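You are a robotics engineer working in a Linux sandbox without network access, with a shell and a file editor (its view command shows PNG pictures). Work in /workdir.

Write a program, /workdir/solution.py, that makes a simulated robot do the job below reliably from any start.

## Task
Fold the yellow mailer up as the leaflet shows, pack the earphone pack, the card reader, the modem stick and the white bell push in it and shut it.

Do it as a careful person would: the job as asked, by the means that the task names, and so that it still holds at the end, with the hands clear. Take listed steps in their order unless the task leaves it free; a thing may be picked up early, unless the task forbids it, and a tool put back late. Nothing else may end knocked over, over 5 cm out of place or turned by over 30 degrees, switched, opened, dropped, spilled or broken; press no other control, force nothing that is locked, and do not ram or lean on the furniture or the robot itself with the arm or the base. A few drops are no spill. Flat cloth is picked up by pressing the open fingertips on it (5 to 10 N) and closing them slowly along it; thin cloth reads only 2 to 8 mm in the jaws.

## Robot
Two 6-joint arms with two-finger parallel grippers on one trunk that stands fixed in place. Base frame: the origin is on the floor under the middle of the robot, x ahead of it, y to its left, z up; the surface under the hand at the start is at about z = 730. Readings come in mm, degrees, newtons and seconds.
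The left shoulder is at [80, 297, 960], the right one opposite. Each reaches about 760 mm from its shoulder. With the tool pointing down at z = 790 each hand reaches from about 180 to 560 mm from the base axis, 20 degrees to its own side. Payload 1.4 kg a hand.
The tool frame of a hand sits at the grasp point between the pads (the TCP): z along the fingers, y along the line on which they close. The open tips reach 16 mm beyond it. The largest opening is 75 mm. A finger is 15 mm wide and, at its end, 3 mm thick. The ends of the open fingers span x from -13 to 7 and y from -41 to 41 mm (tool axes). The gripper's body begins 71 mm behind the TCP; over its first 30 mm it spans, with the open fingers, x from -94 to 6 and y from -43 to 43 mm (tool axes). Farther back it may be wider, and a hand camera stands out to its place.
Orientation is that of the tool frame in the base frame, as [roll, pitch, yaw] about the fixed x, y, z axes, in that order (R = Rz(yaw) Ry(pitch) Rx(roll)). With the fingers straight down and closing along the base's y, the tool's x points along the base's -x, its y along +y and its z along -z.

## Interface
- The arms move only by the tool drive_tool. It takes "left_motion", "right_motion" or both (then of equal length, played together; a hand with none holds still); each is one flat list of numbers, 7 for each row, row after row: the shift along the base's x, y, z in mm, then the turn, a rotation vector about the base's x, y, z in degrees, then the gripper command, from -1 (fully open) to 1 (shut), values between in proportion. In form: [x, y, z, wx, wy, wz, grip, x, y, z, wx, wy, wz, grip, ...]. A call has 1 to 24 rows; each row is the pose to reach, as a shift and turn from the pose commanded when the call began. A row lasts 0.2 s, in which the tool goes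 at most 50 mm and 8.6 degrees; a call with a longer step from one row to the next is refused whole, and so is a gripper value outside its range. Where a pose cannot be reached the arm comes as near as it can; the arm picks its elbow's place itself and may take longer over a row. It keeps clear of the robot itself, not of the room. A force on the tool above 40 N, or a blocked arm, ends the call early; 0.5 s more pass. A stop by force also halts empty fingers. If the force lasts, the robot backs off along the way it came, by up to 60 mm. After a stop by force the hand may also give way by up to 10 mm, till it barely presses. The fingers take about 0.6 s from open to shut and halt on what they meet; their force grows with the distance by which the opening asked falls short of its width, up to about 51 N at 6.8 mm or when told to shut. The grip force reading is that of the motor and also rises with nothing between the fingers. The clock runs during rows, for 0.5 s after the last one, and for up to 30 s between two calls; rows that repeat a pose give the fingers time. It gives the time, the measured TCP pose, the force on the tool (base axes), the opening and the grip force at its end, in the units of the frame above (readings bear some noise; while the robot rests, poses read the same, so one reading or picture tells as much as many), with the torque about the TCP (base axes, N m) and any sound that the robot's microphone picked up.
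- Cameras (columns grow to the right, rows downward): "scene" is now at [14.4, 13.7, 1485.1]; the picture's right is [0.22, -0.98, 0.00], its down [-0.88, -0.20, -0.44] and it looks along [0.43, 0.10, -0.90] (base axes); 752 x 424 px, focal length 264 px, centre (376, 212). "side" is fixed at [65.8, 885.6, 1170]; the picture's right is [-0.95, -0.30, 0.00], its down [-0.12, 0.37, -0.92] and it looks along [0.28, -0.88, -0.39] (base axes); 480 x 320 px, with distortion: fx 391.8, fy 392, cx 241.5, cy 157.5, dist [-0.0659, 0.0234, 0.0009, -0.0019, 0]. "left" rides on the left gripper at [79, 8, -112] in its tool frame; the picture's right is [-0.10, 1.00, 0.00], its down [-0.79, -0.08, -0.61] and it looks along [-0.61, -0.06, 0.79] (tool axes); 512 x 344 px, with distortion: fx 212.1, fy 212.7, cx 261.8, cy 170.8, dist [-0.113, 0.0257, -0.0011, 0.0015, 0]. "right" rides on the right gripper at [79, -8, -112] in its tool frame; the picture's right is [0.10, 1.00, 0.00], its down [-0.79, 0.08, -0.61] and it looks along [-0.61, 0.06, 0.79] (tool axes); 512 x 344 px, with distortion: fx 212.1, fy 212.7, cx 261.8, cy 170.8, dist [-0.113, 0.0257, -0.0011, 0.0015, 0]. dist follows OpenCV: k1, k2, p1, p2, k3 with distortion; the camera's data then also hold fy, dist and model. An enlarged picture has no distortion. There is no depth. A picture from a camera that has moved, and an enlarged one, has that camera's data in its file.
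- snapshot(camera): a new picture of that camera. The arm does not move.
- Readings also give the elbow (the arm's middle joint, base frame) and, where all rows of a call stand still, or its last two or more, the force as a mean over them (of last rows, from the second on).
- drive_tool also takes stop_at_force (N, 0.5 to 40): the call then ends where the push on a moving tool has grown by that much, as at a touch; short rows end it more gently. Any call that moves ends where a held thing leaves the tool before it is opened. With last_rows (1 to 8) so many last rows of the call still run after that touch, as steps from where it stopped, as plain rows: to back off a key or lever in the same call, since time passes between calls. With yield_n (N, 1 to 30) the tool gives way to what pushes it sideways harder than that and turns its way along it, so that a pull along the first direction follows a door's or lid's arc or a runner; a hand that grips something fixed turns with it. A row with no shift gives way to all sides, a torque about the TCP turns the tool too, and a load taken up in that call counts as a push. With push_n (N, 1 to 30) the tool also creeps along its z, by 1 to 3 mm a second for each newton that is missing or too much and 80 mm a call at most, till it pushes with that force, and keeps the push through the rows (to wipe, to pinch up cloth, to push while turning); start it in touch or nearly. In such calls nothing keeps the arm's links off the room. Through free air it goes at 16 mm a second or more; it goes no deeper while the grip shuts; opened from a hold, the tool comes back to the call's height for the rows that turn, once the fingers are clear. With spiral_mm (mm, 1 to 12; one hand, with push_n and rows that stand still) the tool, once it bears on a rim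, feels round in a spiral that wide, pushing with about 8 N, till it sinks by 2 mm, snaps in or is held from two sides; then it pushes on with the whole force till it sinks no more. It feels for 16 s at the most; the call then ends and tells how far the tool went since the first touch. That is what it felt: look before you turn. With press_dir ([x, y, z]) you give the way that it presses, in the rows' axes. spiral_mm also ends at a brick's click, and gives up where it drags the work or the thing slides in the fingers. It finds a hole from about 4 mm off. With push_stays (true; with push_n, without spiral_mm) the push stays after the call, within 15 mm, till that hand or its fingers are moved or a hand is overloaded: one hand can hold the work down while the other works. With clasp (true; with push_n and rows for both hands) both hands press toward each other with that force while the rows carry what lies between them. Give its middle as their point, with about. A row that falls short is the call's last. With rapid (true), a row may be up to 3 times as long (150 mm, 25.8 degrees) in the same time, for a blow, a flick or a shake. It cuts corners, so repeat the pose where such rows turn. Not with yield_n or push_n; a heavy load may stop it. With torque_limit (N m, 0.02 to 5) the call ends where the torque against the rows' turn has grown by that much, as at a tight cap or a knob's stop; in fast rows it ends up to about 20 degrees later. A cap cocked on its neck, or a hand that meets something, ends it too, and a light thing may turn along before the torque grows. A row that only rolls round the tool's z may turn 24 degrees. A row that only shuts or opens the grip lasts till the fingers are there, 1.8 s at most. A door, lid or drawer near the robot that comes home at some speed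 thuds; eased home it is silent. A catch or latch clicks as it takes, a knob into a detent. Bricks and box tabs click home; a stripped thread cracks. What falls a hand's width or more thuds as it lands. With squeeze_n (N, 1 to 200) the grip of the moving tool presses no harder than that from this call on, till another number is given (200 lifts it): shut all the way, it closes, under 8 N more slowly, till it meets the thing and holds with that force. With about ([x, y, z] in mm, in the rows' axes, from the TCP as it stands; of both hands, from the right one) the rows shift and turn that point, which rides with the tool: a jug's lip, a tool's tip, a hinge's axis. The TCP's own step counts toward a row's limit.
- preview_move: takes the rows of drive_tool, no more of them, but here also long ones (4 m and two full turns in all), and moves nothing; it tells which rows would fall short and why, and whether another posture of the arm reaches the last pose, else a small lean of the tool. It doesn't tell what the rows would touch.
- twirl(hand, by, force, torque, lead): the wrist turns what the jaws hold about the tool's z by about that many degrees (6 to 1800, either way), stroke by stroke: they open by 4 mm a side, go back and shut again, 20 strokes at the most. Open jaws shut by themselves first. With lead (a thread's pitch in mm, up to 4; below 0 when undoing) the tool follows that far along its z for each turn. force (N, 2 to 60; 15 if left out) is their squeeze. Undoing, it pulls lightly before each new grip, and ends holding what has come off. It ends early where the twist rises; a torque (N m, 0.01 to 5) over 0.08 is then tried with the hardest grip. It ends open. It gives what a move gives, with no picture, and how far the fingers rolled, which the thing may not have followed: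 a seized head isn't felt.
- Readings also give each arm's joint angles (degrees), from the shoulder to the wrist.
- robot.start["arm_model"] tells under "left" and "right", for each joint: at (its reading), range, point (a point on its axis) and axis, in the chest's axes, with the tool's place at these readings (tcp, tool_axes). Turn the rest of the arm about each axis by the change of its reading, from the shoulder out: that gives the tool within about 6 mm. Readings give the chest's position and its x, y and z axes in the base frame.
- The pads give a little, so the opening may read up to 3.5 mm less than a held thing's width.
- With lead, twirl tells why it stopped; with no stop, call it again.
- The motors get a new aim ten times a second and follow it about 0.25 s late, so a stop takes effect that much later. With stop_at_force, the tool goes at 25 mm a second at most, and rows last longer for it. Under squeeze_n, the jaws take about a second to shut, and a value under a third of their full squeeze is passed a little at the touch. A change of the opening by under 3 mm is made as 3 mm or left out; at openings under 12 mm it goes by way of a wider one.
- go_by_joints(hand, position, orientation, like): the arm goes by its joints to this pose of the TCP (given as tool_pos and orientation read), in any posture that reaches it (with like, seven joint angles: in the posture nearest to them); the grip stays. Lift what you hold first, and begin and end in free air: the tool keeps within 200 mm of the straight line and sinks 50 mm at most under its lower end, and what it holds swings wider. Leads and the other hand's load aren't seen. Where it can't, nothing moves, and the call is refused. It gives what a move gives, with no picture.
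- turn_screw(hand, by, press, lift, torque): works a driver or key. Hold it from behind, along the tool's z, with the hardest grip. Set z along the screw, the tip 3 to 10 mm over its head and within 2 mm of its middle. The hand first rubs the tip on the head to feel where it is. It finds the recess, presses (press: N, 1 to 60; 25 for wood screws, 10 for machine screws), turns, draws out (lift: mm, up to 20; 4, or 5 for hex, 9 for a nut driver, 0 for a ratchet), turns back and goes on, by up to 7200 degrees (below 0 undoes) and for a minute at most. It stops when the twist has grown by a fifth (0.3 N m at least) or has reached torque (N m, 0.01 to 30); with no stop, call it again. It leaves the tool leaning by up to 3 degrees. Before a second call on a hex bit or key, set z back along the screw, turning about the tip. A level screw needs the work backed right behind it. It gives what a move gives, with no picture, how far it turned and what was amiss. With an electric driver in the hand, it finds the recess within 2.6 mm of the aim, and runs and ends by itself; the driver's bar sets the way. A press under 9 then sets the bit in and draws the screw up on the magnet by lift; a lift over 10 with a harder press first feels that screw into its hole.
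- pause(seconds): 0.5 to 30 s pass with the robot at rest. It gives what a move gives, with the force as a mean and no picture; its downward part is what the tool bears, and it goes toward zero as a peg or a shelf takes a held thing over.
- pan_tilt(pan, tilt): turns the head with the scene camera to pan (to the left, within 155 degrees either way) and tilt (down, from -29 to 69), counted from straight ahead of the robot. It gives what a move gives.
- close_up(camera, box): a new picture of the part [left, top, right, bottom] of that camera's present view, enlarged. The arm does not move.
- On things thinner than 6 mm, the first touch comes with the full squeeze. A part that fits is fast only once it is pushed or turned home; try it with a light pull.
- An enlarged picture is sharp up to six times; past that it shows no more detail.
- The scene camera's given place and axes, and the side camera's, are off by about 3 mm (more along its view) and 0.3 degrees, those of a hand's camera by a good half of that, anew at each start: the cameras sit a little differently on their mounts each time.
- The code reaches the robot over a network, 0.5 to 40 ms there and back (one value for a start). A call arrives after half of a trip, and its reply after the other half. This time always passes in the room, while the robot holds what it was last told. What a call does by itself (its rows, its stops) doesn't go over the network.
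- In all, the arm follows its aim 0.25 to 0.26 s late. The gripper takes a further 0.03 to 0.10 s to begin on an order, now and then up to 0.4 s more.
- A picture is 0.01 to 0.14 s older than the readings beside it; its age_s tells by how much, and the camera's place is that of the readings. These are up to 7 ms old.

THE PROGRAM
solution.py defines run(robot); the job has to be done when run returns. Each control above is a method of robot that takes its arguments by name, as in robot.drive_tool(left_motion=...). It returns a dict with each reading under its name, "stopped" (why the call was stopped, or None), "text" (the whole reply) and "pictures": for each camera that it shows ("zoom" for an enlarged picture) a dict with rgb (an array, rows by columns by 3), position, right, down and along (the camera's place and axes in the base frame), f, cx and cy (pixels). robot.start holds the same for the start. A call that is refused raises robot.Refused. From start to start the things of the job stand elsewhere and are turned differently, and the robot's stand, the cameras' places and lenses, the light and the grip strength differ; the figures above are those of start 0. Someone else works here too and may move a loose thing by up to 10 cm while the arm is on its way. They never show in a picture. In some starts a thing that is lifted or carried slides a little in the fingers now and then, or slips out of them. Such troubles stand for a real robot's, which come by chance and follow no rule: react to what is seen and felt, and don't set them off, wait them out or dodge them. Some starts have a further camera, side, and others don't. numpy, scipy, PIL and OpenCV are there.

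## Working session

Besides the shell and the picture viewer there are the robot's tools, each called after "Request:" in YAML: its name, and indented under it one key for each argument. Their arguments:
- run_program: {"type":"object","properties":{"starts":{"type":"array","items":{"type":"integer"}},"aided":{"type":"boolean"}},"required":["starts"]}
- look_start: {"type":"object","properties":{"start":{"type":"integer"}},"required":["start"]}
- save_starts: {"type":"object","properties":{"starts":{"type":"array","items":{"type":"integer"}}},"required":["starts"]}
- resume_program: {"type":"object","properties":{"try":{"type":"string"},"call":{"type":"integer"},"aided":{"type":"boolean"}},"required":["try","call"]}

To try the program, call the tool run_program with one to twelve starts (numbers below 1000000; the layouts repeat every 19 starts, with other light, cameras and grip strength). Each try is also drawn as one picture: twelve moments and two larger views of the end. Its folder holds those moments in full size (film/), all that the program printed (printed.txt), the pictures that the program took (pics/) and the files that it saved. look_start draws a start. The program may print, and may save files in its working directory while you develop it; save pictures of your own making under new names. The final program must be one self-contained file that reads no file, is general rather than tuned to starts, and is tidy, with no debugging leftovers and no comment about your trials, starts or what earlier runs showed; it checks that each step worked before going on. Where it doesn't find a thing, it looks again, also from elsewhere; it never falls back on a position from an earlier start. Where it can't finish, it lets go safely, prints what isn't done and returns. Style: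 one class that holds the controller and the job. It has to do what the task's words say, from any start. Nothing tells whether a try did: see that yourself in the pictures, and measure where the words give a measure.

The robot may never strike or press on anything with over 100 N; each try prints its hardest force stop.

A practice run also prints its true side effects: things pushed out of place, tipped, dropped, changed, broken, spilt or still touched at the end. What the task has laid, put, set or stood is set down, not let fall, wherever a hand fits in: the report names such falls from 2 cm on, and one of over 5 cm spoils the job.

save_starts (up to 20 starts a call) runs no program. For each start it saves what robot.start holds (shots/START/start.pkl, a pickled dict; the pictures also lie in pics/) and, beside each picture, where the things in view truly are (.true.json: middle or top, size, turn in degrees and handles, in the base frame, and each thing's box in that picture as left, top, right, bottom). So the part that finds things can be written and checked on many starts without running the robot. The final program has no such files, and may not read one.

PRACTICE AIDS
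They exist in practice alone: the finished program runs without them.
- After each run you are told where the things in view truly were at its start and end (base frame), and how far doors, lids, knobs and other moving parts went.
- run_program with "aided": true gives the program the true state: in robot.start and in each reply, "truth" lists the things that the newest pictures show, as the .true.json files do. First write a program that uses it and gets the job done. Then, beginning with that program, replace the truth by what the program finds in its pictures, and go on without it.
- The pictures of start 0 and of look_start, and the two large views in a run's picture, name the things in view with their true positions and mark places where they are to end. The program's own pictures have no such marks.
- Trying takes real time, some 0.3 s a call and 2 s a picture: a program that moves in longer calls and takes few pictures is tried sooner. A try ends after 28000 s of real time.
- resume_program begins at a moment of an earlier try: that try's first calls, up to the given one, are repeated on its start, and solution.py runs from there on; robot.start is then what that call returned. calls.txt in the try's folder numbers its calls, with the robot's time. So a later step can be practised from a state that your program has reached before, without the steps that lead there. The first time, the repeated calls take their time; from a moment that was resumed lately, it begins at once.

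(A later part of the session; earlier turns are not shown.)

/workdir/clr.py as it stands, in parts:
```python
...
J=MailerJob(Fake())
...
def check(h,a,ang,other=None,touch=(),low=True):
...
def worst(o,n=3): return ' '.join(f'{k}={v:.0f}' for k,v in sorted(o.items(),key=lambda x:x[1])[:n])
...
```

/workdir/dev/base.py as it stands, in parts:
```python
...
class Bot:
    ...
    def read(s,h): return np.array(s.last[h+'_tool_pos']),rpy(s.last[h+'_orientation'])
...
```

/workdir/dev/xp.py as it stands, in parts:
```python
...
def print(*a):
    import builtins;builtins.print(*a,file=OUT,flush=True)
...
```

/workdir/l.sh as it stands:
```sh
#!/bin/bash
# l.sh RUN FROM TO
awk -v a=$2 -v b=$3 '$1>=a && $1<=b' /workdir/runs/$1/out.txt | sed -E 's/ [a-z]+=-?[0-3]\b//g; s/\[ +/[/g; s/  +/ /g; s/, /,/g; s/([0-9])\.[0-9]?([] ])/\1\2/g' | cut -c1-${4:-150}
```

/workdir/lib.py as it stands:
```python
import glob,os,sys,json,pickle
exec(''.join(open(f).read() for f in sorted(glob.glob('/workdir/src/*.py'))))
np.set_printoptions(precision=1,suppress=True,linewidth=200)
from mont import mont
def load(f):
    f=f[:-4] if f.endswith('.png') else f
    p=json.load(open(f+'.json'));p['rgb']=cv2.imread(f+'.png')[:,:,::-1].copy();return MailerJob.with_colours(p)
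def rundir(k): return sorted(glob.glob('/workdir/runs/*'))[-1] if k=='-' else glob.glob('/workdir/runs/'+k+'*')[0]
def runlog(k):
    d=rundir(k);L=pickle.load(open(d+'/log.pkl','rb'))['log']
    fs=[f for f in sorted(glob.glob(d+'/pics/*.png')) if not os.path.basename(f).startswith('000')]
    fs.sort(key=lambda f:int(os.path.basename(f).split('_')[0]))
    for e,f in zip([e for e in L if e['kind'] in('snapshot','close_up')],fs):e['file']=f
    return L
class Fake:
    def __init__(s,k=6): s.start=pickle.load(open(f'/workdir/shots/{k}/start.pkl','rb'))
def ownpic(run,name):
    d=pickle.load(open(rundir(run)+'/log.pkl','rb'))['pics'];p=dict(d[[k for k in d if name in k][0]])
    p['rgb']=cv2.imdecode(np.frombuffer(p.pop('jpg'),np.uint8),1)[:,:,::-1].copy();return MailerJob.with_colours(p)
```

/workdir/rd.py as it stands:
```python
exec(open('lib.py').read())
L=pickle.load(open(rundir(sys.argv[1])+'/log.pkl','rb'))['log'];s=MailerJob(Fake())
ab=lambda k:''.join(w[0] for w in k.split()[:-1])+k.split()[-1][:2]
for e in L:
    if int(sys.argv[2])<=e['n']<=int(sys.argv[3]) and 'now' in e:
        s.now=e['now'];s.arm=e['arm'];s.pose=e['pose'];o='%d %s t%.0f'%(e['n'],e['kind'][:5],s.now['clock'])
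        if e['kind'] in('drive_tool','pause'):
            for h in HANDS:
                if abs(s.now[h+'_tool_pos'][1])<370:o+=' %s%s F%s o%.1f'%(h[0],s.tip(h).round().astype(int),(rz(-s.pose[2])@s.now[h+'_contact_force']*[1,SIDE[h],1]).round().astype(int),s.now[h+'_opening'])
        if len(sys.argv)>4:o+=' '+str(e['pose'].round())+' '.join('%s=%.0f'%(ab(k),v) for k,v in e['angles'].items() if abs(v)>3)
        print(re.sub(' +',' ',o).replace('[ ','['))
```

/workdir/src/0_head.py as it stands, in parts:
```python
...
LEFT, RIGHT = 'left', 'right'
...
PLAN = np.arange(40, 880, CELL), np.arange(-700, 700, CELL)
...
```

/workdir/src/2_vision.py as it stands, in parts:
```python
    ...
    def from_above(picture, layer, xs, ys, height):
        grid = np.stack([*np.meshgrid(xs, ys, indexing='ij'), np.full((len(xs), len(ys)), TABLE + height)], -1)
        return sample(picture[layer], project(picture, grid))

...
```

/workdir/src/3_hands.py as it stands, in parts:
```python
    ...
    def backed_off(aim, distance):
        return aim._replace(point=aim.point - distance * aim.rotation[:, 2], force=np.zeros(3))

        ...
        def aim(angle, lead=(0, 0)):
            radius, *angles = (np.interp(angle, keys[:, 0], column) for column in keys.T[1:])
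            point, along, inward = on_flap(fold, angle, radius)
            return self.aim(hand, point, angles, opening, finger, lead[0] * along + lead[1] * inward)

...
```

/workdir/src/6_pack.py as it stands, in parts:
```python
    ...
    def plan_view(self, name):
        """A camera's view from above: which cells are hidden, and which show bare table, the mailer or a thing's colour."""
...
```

```bash
cd /workdir; ./l.sh 067_start15 217 258 190; python3 rd.py 067_start15 243 251; echo; ./l.sh 067_start6 278 323 170;  python3 rd.py 067_start6 286 291
```

```text
220 lifted r [-48 44 87] F [-7 3 -1] o2 M[378,2,758],0,t25 ba=61 fr=73 lbea=89 lfea=93 rbea=91 rfea=95
224 down r [-64 48 33] F [0 3 13] o2 M[377,-4,732],-1,t0 fr=89 lbea=88 lfea=93 lin=7 lou=12 lto=7 rbea=91 rfea=95
225 b54 l [14 60 92] F [-2 3 -5] o62 M[377,-4,731],-1,t0 fr=88 lbea=97 lfea=93 lin=13 lou=90 lto=45 rbea=91 rfea=95
230 back r [50 105 131 ] F [8 0 0] o40 M[374,-10,731],-3,t0 ba=90 lbea=91 lfea=93 lin=9 lou=90 lto=45 li=7 rbea=90
232 STOP stopped in row 4 (left hand): the held thing left the tool; the commanded pose is now []
233 b170 l [10 100 9 ] F [1 -1 1] o19 M[376,-9,731],-3,t0 fr=83 lbea=90 lfea=90 lin=109 lou=90 lto=69 li=7 rbea=90
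235 clamped l [9 99 10] F [2 0 1] o9 M[379,4,734],-2,t2 ba=91 fr=83 lbea=90 lfea=90 lin=110 lou=90 lto=70 li=5 rfea=95
240 squeezed l [8 101 10] F [-2 4 -3] o8 M[378,6,733],-1,t1 fr=91 lbea=90 lfea=90 lin=110 lou=90 lto=70 rbea=90 rfea=88
243 == first t=364 M[390,3,739],-1,t3 ba=91 fr=91 lbea=90 lfea=90 lin=110 lou=90 lto=70 rfea=88
244 lifted l [15 100 35] F [4 -3 -4] o8 M[385,5,764],0,t5 ba=91 fr=91 lbea=90 lfea=90 lin=110 lou=90 lto=70 rfea=88
248 down l [15 100 11] F [1 -1 13] o8 M[389,6,736],0,t4 ba=91 fr=91 lbea=90 lfea=90 lin=110 lou=90 lto=70 rin=6 rou=12 rto=7
249 b54 r [44 102 81] F [2 22 -2] o64 M[399,39,738],7,t4 lbea=90 lfea=90 lin=107 lou=90 lto=73 rbea=90 rfea=89 rin=-8 rou=77 rto=-8
250 STOP stopped in row 14 (right hand): the force on the tool passed its limit at 40 N (the r []
250 rolling the side walls: stopped in row 14 (right hand): the force on the tool passed its limit at 40 N (the readings are from after the stop); the commanded pose is now the measured one
258 look [7 -41 3] M[402,57,731],11,t0 lbea=90 lfea=90 lin=107 lou=90 lto=72 li=5 !!lou=51/90 lto=41/72 li=38/5 rin=22/0 rto=20/1
243 drive t364 l[18 98 17] F[-1 1 -4] o8.4 r[-58 99 130] F[1 -2 -2] o30.4
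244 drive t365 l[16 100 36] F[4 -3 -4] o8.4 r[-56 102 130] F[0 -1 -3] o30.4
245 drive t369 l[16 100 36] F[2 -3 -4] o8.4 r[8 252 17] F[-3 -2 4] o0.0
246 drive t370 l[16 100 36] F[3 -3 -4] o8.4 r[5 213 18] F[-3 -1 5] o0.0
247 drive t371 l[19 99 17] F[-2 4 3] o8.4 r[6 207 34] F[2 1 -5] o0.0
248 drive t373 l[16 100 12] F[1 -1 13] o8.4 r[6 207 34] F[1 1 -4] o0.0
249 drive t377 l[17 126 11] F[0 12 14] o9.0 r[40 125 59] F[2 22 -2] o63.5
250 drive t380 l[17 147 12] F[-1 2 2] o8.7 r[62 152 76] F[1 2 0] o58.0
251 drive t382 l[19 145 12] F[0 1 1] o8.4 r[56 147 102] F[1 1 -4] o23.8

278 == first t=420 M[382,-4,732],0,t0 ba=89 fr=91 lbea=90 lfea=90 lin=110 lou=90 lto=70 rfea=94
279 lifted l [17 100 36] F [4 -3 -4] o9 M[380,0,754],1,t3 ba=89 fr=91 lbea=90 lfea=90 lin=110 lou=90 lto=70 rfea=94
283 down l [19 97 18] F [-1 2 12] o9 M[384,-1,733],1,t1 fr=91 lbea=90 lfea=90 lin=109 lou=90 lto=71 rin=6 rou=12 rto=6
284 b54 r [16 62 91] F [-1 3 -2] o61 M[384,-1,732],1,t0 lbea=90 lfea=90 lin=110 lou=90 lto=70 rbea=93 rfea=94 rin=13 rou=90 rto=48
286 STOP stopped in row 1 (right hand): the held thing left the tool; the commanded pose is no []
287 HEARD click,click
287 b180 r [11 88 11] F [-4 1 3] o10 M[386,2,731],2,t0 lbea=90 lfea=90 lin=109 lou=90 lto=71 rbea=90 rfea=90 rin=99 rou=90 rto=81
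288 squeezed r [10 93 10] F [-3 1 8] o8 M[386,2,731],2,t0 lbea=90 lfea=90 lin=109 lou=90 lto=71 rbea=90 rfea=90 rin=99 rou=90 rto=81
290 STOP stopped in row 2 (right hand): the force on the tool passed its limit at 42 N (the re []
290 rolling the side walls: stopped in row 2 (right hand): the force on the tool passed its limit at 42 N (the readings are from after the stop); the commanded pose is no
298 look [3 -2 0] M[385,1,731],3,t0 lfea=89 lin=65 lou=52 lto=45 rfea=90 rin=95 rou=90 rto=84 !!rwi=87/1
301 == first t=458 M[385,2,732],3,t0 ba=89 fr=90 lbea=89 li=5 rbea=90 rfea=90 rin=96 rou=90 rto=85
304 b123 l [7 56 29] F [-2 3 1] o48 M[384,1,731],3,t0 lbea=89 lfea=89 lin=83 lou=86 lto=59 rbea=90 rfea=90 rin=96 rou=90 rto=85
305 b180 l [8 91 7] F [0 -2 1] o10 M[385,1,731],3,t0 lbea=90 lfea=90 lin=110 lou=90 lto=69 rbea=90 rfea=90 rin=96 rou=90 rto=85
306 squeezed l [8 96 6] F [0 -3 4] o8 M[385,1,731],3,t0 lbea=90 lfea=90 lin=110 lou=90 lto=70 rbea=90 rfea=90 rin=96 rou=90 rto=85
310 HEARD click,click
312 seat 12 l [15 97 10] F [-2 2 17] o9 M[386,2,731],4,t0 lbea=90 lfea=90 lin=98 lou=90 lto=82 rbea=90 rfea=90 rin=96 rou=90 rto=85
315 home l [17 96 10] F [-5 4 4] o8 M[386,2,731],4,t0 lbea=90 lfea=90 lin=91 lou=90 lto=90 rbea=90 rfea=90 rin=96 rou=90 rto=85
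315 == second t=486 M[386,2,731],4,t0 lbea=90 lfea=90 lin=91 lou=90 lto=90 rbea=90 rfea=90 rin=96 rou=90 rto=85
318 home r [21 94 11 ] F [-3 1 7] o8 M[386,2,731],4,t0 lbea=90 lfea=90 lin=91 lou=90 lto=90 rbea=90 rfea=90 rin=87 rou=90 rto=94
323 look [3 -1 -1] M[389,1,731],4,t0 lfea=90 lin=91 lou=90 lto=88 rfea=90 rin=87 rou=90 rto=92 
323 == s4 t=495 M[389,1,731],4,t0 lfea=90 lin=91 lou=90 lto=88 rfea=90 rin=87 rou=90 rto=92
286 drive t440 l[26 99 20] F[0 0 0] o8.7 r[14 93 16] F[0 0 0] o10.2
287 drive t441 l[21 99 18] F[0 2 11] o8.7 r[11 94 12] F[-4 1 3] o10.2
288 drive t442 l[21 99 18] F[0 1 11] o8.7 r[10 94 10] F[-3 1 8] o8.4
289 drive t444 l[21 99 18] F[0 1 11] o8.7 r[12 94 10] F[-5 1 18] o8.4
290 drive t444 l[25 98 20] F[0 0 -1] o8.7 r[13 93 9] F[0 0 1] o13.5
291 drive t446 l[22 94 50] F[0 0 -6] o23.7 r[13 92 9] F[0 -1 0] o13.5
```

```bash
cd /workdir && ./l.sh 067_start6 324 600 130 | grep -v "look"; echo; ./l.sh 067_start0 295 394 110 | grep "put\|packed"; ./l.sh 067_start5 366 467 110 | grep "put\|packed\|seen"; ./l.sh 067_start11 31 50; ./l.sh 067_start5 31 150 130 | grep -v "gripped\|put"
```

```text
329 seen m 0.54(476,368,78)e(5,-2,-14) 0.73(478,370,90)e(7,0,-2) [-102 0 12] 58.0
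333 gripped l [107 364 2] F [-2 1 1] o28 M[389,1,731],4,t0 lbea=90 lfea=90 lin=91 lou=90 lto=88 rfea=90 rou=90 rto=92
340 put l [23 41 6 ] F [-3 2 3] o28 M[390,1,731],3,t0 ba=89 fr=90 lbea=90 lfea=90 lin=91 lou=90 lto=88 li=5 rin=87
346 packed m 0.53(426,40,99)Se(2,-3,5) [24 48 -1 78]
352 seen w 0.80(624,236,138)e(0,-3,-1) 0.83(628,234,141)e(4,-5,2) [-42 0 27] 60.0
355 gripped l [250 220 6] F [-8 2 2] o30 M[389,1,731],3,t0 ba=89 lbea=90 lfea=90 lin=91 lou=90 lto=88 li=5 rto=92
360 put l [24 -41 8] F [-3 3 3] o30 M[389,0,731],4,t0 ba=89 fr=90 lin=91 li=5 rbea=90 rfea=90 rin=87 rou=90 rto=92
366 packed w 0.75(434,-40,90)e(1,-1,-5) [20 55 -77 -5]
372 seen c 0.75(380,-364,87)e(5,-4,-2) 0.79(376,-358,90)e(1,2,1) [-87 0 12] 66.0
375 gripped r [-43 353 2] F [0 1 1] o36 M[391,0,731],4,t0 lfea=90 lou=90 lto=88 rbea=90 rfea=90 rin=87 rou=90 rto=92
379 put r [-24 -35 4] F [-5 7 1] o36 M[391,0,731],4,t0 ba=89 fr=90 lbea=90 lfea=90 lin=91 lou=90 lto=88 li=4 rfea=90 rin=87
385 packed c 0.67(388,28,96)e(5,-1,2) [-23 15 0 60]
391 seen e 0.58(554,-374,21)e(5,-4,18) 0.65(556,-370,6)e(7,0,3) [-21 0 12] 70.0
398 gripped r [142 374 5] F [-5 -1 1] o39 M[391,0,731],4,t0 lfea=90 lou=90 lto=88 rbea=90 rfea=90 rin=87 rou=90 rto=92
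406 put r [-27 40 10] F [-4 5 4] o39 M[391,0,731],4,t0 ba=89 fr=90 lin=91 li=4 rbea=90 rfea=90 rin=87 rou=90 rto=92
421 packed e 0.48(386,-60,93)Se(1,-7,0) [-18 -0 -87 -27]
426 carried r [-61 23 34] F [0 0 -1] o2 M[403,4,732],1,t0 ba=90 fr=90 lfea=90 lin=91 lto=88 rbea=90 rfea=90 rin=87 rou=90 rto=92
435 seen e 0.48(386,-60,93)Se(-11,-11,4) 0.48(386,-60,93)Se(-11,-11,4) [-93 -14 12] 70.0
440 gripped r [-21 59 15] F [-6 5 6] o39 M[422,9,731],5,t0 ba=90 fr=90 lfea=90 li=4 rbea=90 rfea=90 rin=87 rou=90 rto=92
447 put r [-2 37 20] F [-4 6 5] o0 M[424,10,731],5,t0 ba=90 fr=90 lin=91 li=4 rbea=90 rfea=90 rin=87 rou=90 rto=92
467 packed e 0.45(402,-52,108)e(5,-10,20) [-53 -0 -91 -23]
472 carried l [-59 23 34] F [5 -1 0] o2 M[409,4,731],1,t0 ba=90 fr=90 lbea=90 lfea=90 lin=91 lou=90 lto=88 rfea=90 rin=87 rto=92
481 seen e 0.45(402,-52,108)e(20,-6,23) 0.45(402,-52,108)e(20,-6,23) [-108 0 0] 52.0
485 gripped r [-8 52 18] F [-5 3 10] o23 M[410,4,731],1,t0 ba=89 fr=89 lin=91 rbea=90 rfea=90 rin=87 rou=90 rto=92
493 put r [-16 41 19] F [-6 5 7] o0 M[410,4,731],1,t0 ba=89 fr=89 lin=91 rbea=90 rfea=90 rin=87 rou=90 rto=92
513 packed e 0.46(392,-54,99)e(5,-10,13) [-46 2 -88 -23]
517 seen e 0.46(392,-54,99)e(5,-10,13) 0.46(392,-54,99)e(5,-10,13) [-119 -14 0] 75.0
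521 gripped r [-20 52 13] F [-2 0 4] o46 M[429,10,731],7,t0 ba=90 fr=90 lfea=90 rbea=90 rfea=90 rin=87 rou=90 rto=92
527 put r [-3 40 20] F [-5 4 5] o0 M[431,11,731],8,t0 ba=90 fr=90 lfea=90 rbea=90 rfea=90 rin=87 rou=90 rto=92
547 packed e 0.40(406,-54,111)e(10,-13,22) [-53 1 -93 -24]
552 carried l [-59 23 35] F [6 -2 1] o2 M[409,2,731],1,t0 ba=90 fr=90 lbea=90 lfea=90 lin=92 lou=90 lto=88 rfea=90 rin=87 rto=92
563 seen e 0.40(406,-54,111)e(28,-9,27) 0.40(406,-54,111)e(28,-9,27) [-111 0 0] 70.0
566 gripped r [-1 48 19 ] F [3 -4 7] o40 M[409,2,731],1,t0 ba=89 fr=89 lin=92 rbea=90 rfea=90 rin=87 rou=90 rto=92
573 put r [-1 40 20 ] F [-3 2 3] o0 M[409,2,731],1,t0 ba=89 fr=89 lin=92 rbea=90 rfea=90 rin=87 rou=90 rto=92
594 UNFINISHED the earphone pack was not found
594 end t=799 real=1290

320 put l [25 42 5] F [-4 3 2] o28 M[407,2,731],0,t0 ba=89 fr=90 lbea=90 lfea=90 lin=91 lou=90 lto=89 li=5 rin
326 packed m 0.52(446,34,99)e(1,-6,10) [19 59 -5 76]
341 put l [33 -53 23] F [-4 3 7] o30 M[416,-3,731],1,t0 ba=89 fr=90 lin=91 li=5 rbea=90 rfea=90 rin=90 rou=90 
356 packed w 0.84(450,-52,72)e(-2,-4,0) [7 58 -85 -9]
369 put r [-23 -35 4] F [-5 6 4] o36 M[416,-3,731],1,t0 ba=89 fr=90 lbea=90 lfea=90 lin=91 lou=90 lto=89 li=5 
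375 packed c 0.72(414,24,87)e(4,-4,-4) [-20 19 -1 60]
388 put r [-24 39 12] F [-8 6 6] o39 M[415,-3,731],1,t0 ba=90 fr=90 lin=91 li=4 rbea=90 rfea=90 rin=90 rou=90 
394 packed e 0.50(408,-46,84)Se(-2,1,-7) [-20 4 -71 -10]
382 seen m 0.70(316,358,87)e(-2,-4,-3) 0.75(318,360,87)e(0,-2,-3) [-93 0 12] 58.0
390 put l [28 42 7] F [-4 3 3] o28 M[407,2,731],0,t0 ba=89 fr=90 lbea=90 lfea=90 lin=91 lou=90 lto=88 li=6 rbe
396 packed m 0.53(448,48,99)e(-1,1,5) [20 61 5 86]
402 seen w 0.87(436,358,90)e(-4,-1,0) 0.76(436,358,90)e(-4,-1,0) [-90 0 27] 60.0
411 put l [21 -41 7] F [-4 3 3] o30 M[409,1,731],0,t0 ba=89 fr=90 lbea=90 lin=91 li=6 rbea=90 rin=89 rou=90 rt
417 packed w 0.85(446,-34,90)e(-3,2,-1) [22 52 -70 0]
430 seen c 0.70(180,-452,30)e(-5,-1,3) 0.72(180,-448,27)e(-5,3,0) [-10 14 -24] 56.0
441 put r [-22 -36 11] F [-3 5 2] o36 M[410,0,731],0,t0 ba=89 fr=90 lbea=90 lfea=90 lin=91 lou=90 lto=88 li=6 
447 packed c 0.70(406,36,84)e(1,2,-6) [-24 17 4 66]
453 seen e 0.69(516,-388,144)e(-2,-1,-1) 0.80(518,-388,147)e(0,-1,2) [36 0 12] 70.0
461 put r [-25 39 8 ] F [-3 4 3] o39 M[410,0,731],0,t0 ba=90 fr=90 lfea=90 lin=91 li=5 rbea=90 rin=89 rou=90 r
467 packed e 0.48(398,-40,84)Se(-5,4,-5) [-20 3 -71 -10]
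31 == s0 t=27 M[320,154,731],-12,t0 
43 seen w 0.46(454,-240,108)e(-5,-697,28) None [-88 0 27] 68.0
43 setting the white bell push aside: the white bell push is not under the hand
49 look [-3 0 0] M[320,154,731],-12,t0 
31 == s0 t=27 M[239,-113,731],-38,t0 
58 seen m 0.68(390,312,60)e(-1,7,0) 0.64(390,310,60)e(-1,5,0) [60 0 12] 58.0
72 look [0 1 0] M[239,-113,731],-38,t0 !!lbea=-6/0 lfea=-9/-0
80 seen w 0.92(284,238,114)e(-3,-1,0) 0.80(282,240,114)e(-5,1,0) [-66 0 27] 60.0
93 look [0 0 0] M[239,-113,731],-38,t0 !!lbea=-6/0
94 == s1 t=84 M[239,-113,731],-38,t0 
98 landed l [136 117 1] F [-5 2 8] o0 M[239,-113,731],-38,t0 
98 landed r [130 121 0] F [0 2 8] o0 M[239,-113,731],-38,t0 
99 slid l [140 136 3] F [1 -1 6] o0 M[299,-84,732],-31,t0 
99 slid r [139 107 -0 ] F [-2 8 5] o0 M[299,-84,732],-31,t0 
103 settled l [143 131 4] F [7 3 5] o0 M[298,-83,732],-31,t0 
103 settled r [137 111 -0] F [1 -4 10] o0 M[298,-83,732],-31,t0 
108 look [-2 -1 0] M[297,-81,732],-32,t0 !!rbea=-6/0
112 landed l [134 119 1] F [-7 2 6] o0 M[297,-81,732],-32,t0 
112 landed r [129 120 -0 ] F [2 -1 6] o0 M[297,-81,732],-32,t0 
113 slid l [147 122 4] F [-1 -1 6] o0 M[317,-70,732],-39,t0 
113 slid r [131 120 -0] F [2 4 7] o0 M[317,-70,732],-39,t0 
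117 settled l [147 122 3] F [-2 -2 9] o0 M[317,-68,732],-39,t0 
117 settled r [130 118 0] F [0 1 4] o0 M[317,-68,732],-39,t0 
122 look [-1 1 0] M[317,-68,732],-39,t0 !!lfea=-8/0 rfea=29/0
125 landed l [133 118 2] F [-5 1 6] o0 M[317,-68,732],-39,t0 
125 landed r [129 122 -0] F [0 1 8] o0 M[317,-68,732],-39,t0 
126 STOP None ["row 5 (row 5: the arm can't take that pose from this posture; short by 0 mm and 0 degrees)"]
126 laying out the blank: a pose was out of reach
129 STOP stopped in row 2 (right hand): the force on the tool passed its limit at 40 N (the re []
134 look [-2 2 0] M[319,-70,732],-34,t0 !!lfea=-6/-0 rfea=29/0
138 landed l [134 119 2] F [7 -1 6] o0 M[319,-70,732],-34,t0
138 landed r [130 121 0] F [1 -2 6] o0 M[319,-70,732],-34,t0
139 slid l [153 116 17] F [-2 0 8] o0 M[326,-67,732],-37,t0
139 slid r [133 119 0] F [6 -2 4] o0 M[326,-67,732],-37,t0
140 settled l [131 119 -10] F [0 -1 6] o0 M[327,-66,732],-38,t0
140 settled r [131 120 0] F [3 2 5] o0 M[327,-66,732],-38,t0
145 look [-2 2 0] M[327,-65,732],-38,t0 !!lfea=-8/0 rfea=28/0
145 == slid t=160 M[327,-65,732],-38,t0
148 hold r [105 30 2] F [2 2 24] o0 M[327,-65,732],-38,t0
```

```bash
cd /workdir && python3 rd.py 067_start5 138 141; python3 rd.py 067_start0 336 343; python3 - <<'P'
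exec(open('clr.py').read())
J.pose=np.array([408.,0,0]);ang={k:90 for k in J.angles}|{'lid':5,'flap':0,'left wing':0,'right wing':0}
for y in(-43,-38):
 for a in(-26,-22):
  for b in(20,26,34,42):
    A=J.aim(LEFT,(24,y,7),(-90,a,b),30,-1);print(y,a,b,worst(check(LEFT,A,ang),4),'|',worst(check(LEFT,J.backed_off(A,30),ang),2))
s=J;rows=[]
for r,nm in(('067_start6','412scene'),('067_start0','394scene'),('067_start5','467scene')):
    p=ownpic(r,nm);s.trued=lambda c:p;plan=s.plan_view(LEFT);im=np.nan_to_num(s.from_above(p,'smooth',*PLAN,10)).astype(np.uint8)
    sl=np.s_[140:225,295:405]
    rows.append(np.hstack([im[sl]]+[np.uint8(np.dstack([plan[n],plan['mailer'],plan['pale']])*200)[sl] for n in('earphone pack','modem stick')]))
cv2.imwrite('v/a.png',cv2.resize(np.vstack(rows),None,fx=3,fy=3,interpolation=cv2.INTER_NEAREST)[:,:,::-1])
P
```

```text
138 drive t150 l[134 120 2] F[7 -1 6] o0.0 r[130 121 0] F[1 -2 6] o0.0
139 drive t153 l[172 110 18] F[-2 1 8] o0.0 r[123 122 0] F[6 -1 4] o0.0
140 drive t154 l[131 119 -11] F[0 -1 6] o0.0 r[131 120 0] F[3 2 5] o0.0
141 drive t156 l[139 136 102] F[10 1 -1] o0.0 r[138 126 109] F[-4 0 -2] o0.0
336 drive t498 l[-160 317 4] F[1 2 2] o29.6
337 drive t499 l[-127 339 92] F[0 -2 -3] o29.6
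338 drive t502 l[-19 132 107] F[-6 3 0] o29.6
339 drive t504 l[-7 5 99] F[-1 1 0] o29.6
340 drive t505 l[27 -33 36] F[-5 5 4] o29.6
341 drive t506 l[46 -53 31] F[-4 3 7] o29.6
342 drive t508 l[41 -45 17] F[-3 4 4] o39.6
343 drive t509 l[-5 5 99] F[5 -5 -3] o39.6
-43 -26 20 root/right inner=4 root/right top=4 tip/back=5 cam/left inner=7 | tip/back=18 root/lid=19
-43 -26 26 cam/left inner=-1 cam/left top=1 cam/left outer=5 tip/back=5 | tip/back=17 cam/left top=17
-43 -26 34 cam/left outer=-1 cam/left back ear=2 cam/left top=4 cam/left front ear=4 | cam/left inner=12 cam/left top=12
-43 -26 42 cam/left top=1 cam/left inner=1 cam/left outer=1 root/lid=3 | cam/left outer=1 cam/left top=4
-43 -22 20 root/lid=3 tip/back=5 root/back=5 tip/lid=6 | root/lid=12 tip/lid=14
-43 -22 26 cam/left inner=-1 cam/left top=2 root/lid=2 root/back=4 | root/lid=10 tip/lid=13
-43 -22 34 cam/left outer=-1 root/lid=1 cam/left back ear=2 root/back=2 | root/lid=8 tip/lid=11
-43 -22 42 root/lid=-1 root/back=0 tip/back=1 cam/left outer=1 | cam/left outer=1 cam/left top=2
-38 -26 20 cam/left inner=4 cam/left top=4 tip/back=5 cam/left outer=8 | tip/back=18 root/lid=19
-38 -26 26 cam/left outer=-0 cam/left top=1 cam/left inner=4 tip/back=5 | tip/back=17 root/lid=17
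-38 -26 34 cam/left outer=4 tip/back=5 root/lid=6 cam/left top=6 | cam/left top=12 cam/left outer=12
-38 -26 42 cam/left top=1 cam/left outer=1 root/lid=3 cam/left inner=4 | cam/left outer=6 cam/left top=7
-38 -22 20 root/lid=3 tip/back=5 root/back=5 tip/lid=6 | root/lid=12 tip/lid=14
-38 -22 26 cam/left outer=-0 cam/left top=2 root/lid=2 cam/left inner=4 | root/lid=10 tip/lid=13
-38 -22 34 root/lid=1 root/back=2 tip/back=3 cam/left outer=4 | root/lid=8 tip/lid=11
-38 -22 42 root/lid=-1 root/back=0 tip/back=1 cam/left top=1 | root/lid=5 cam/left outer=6
```

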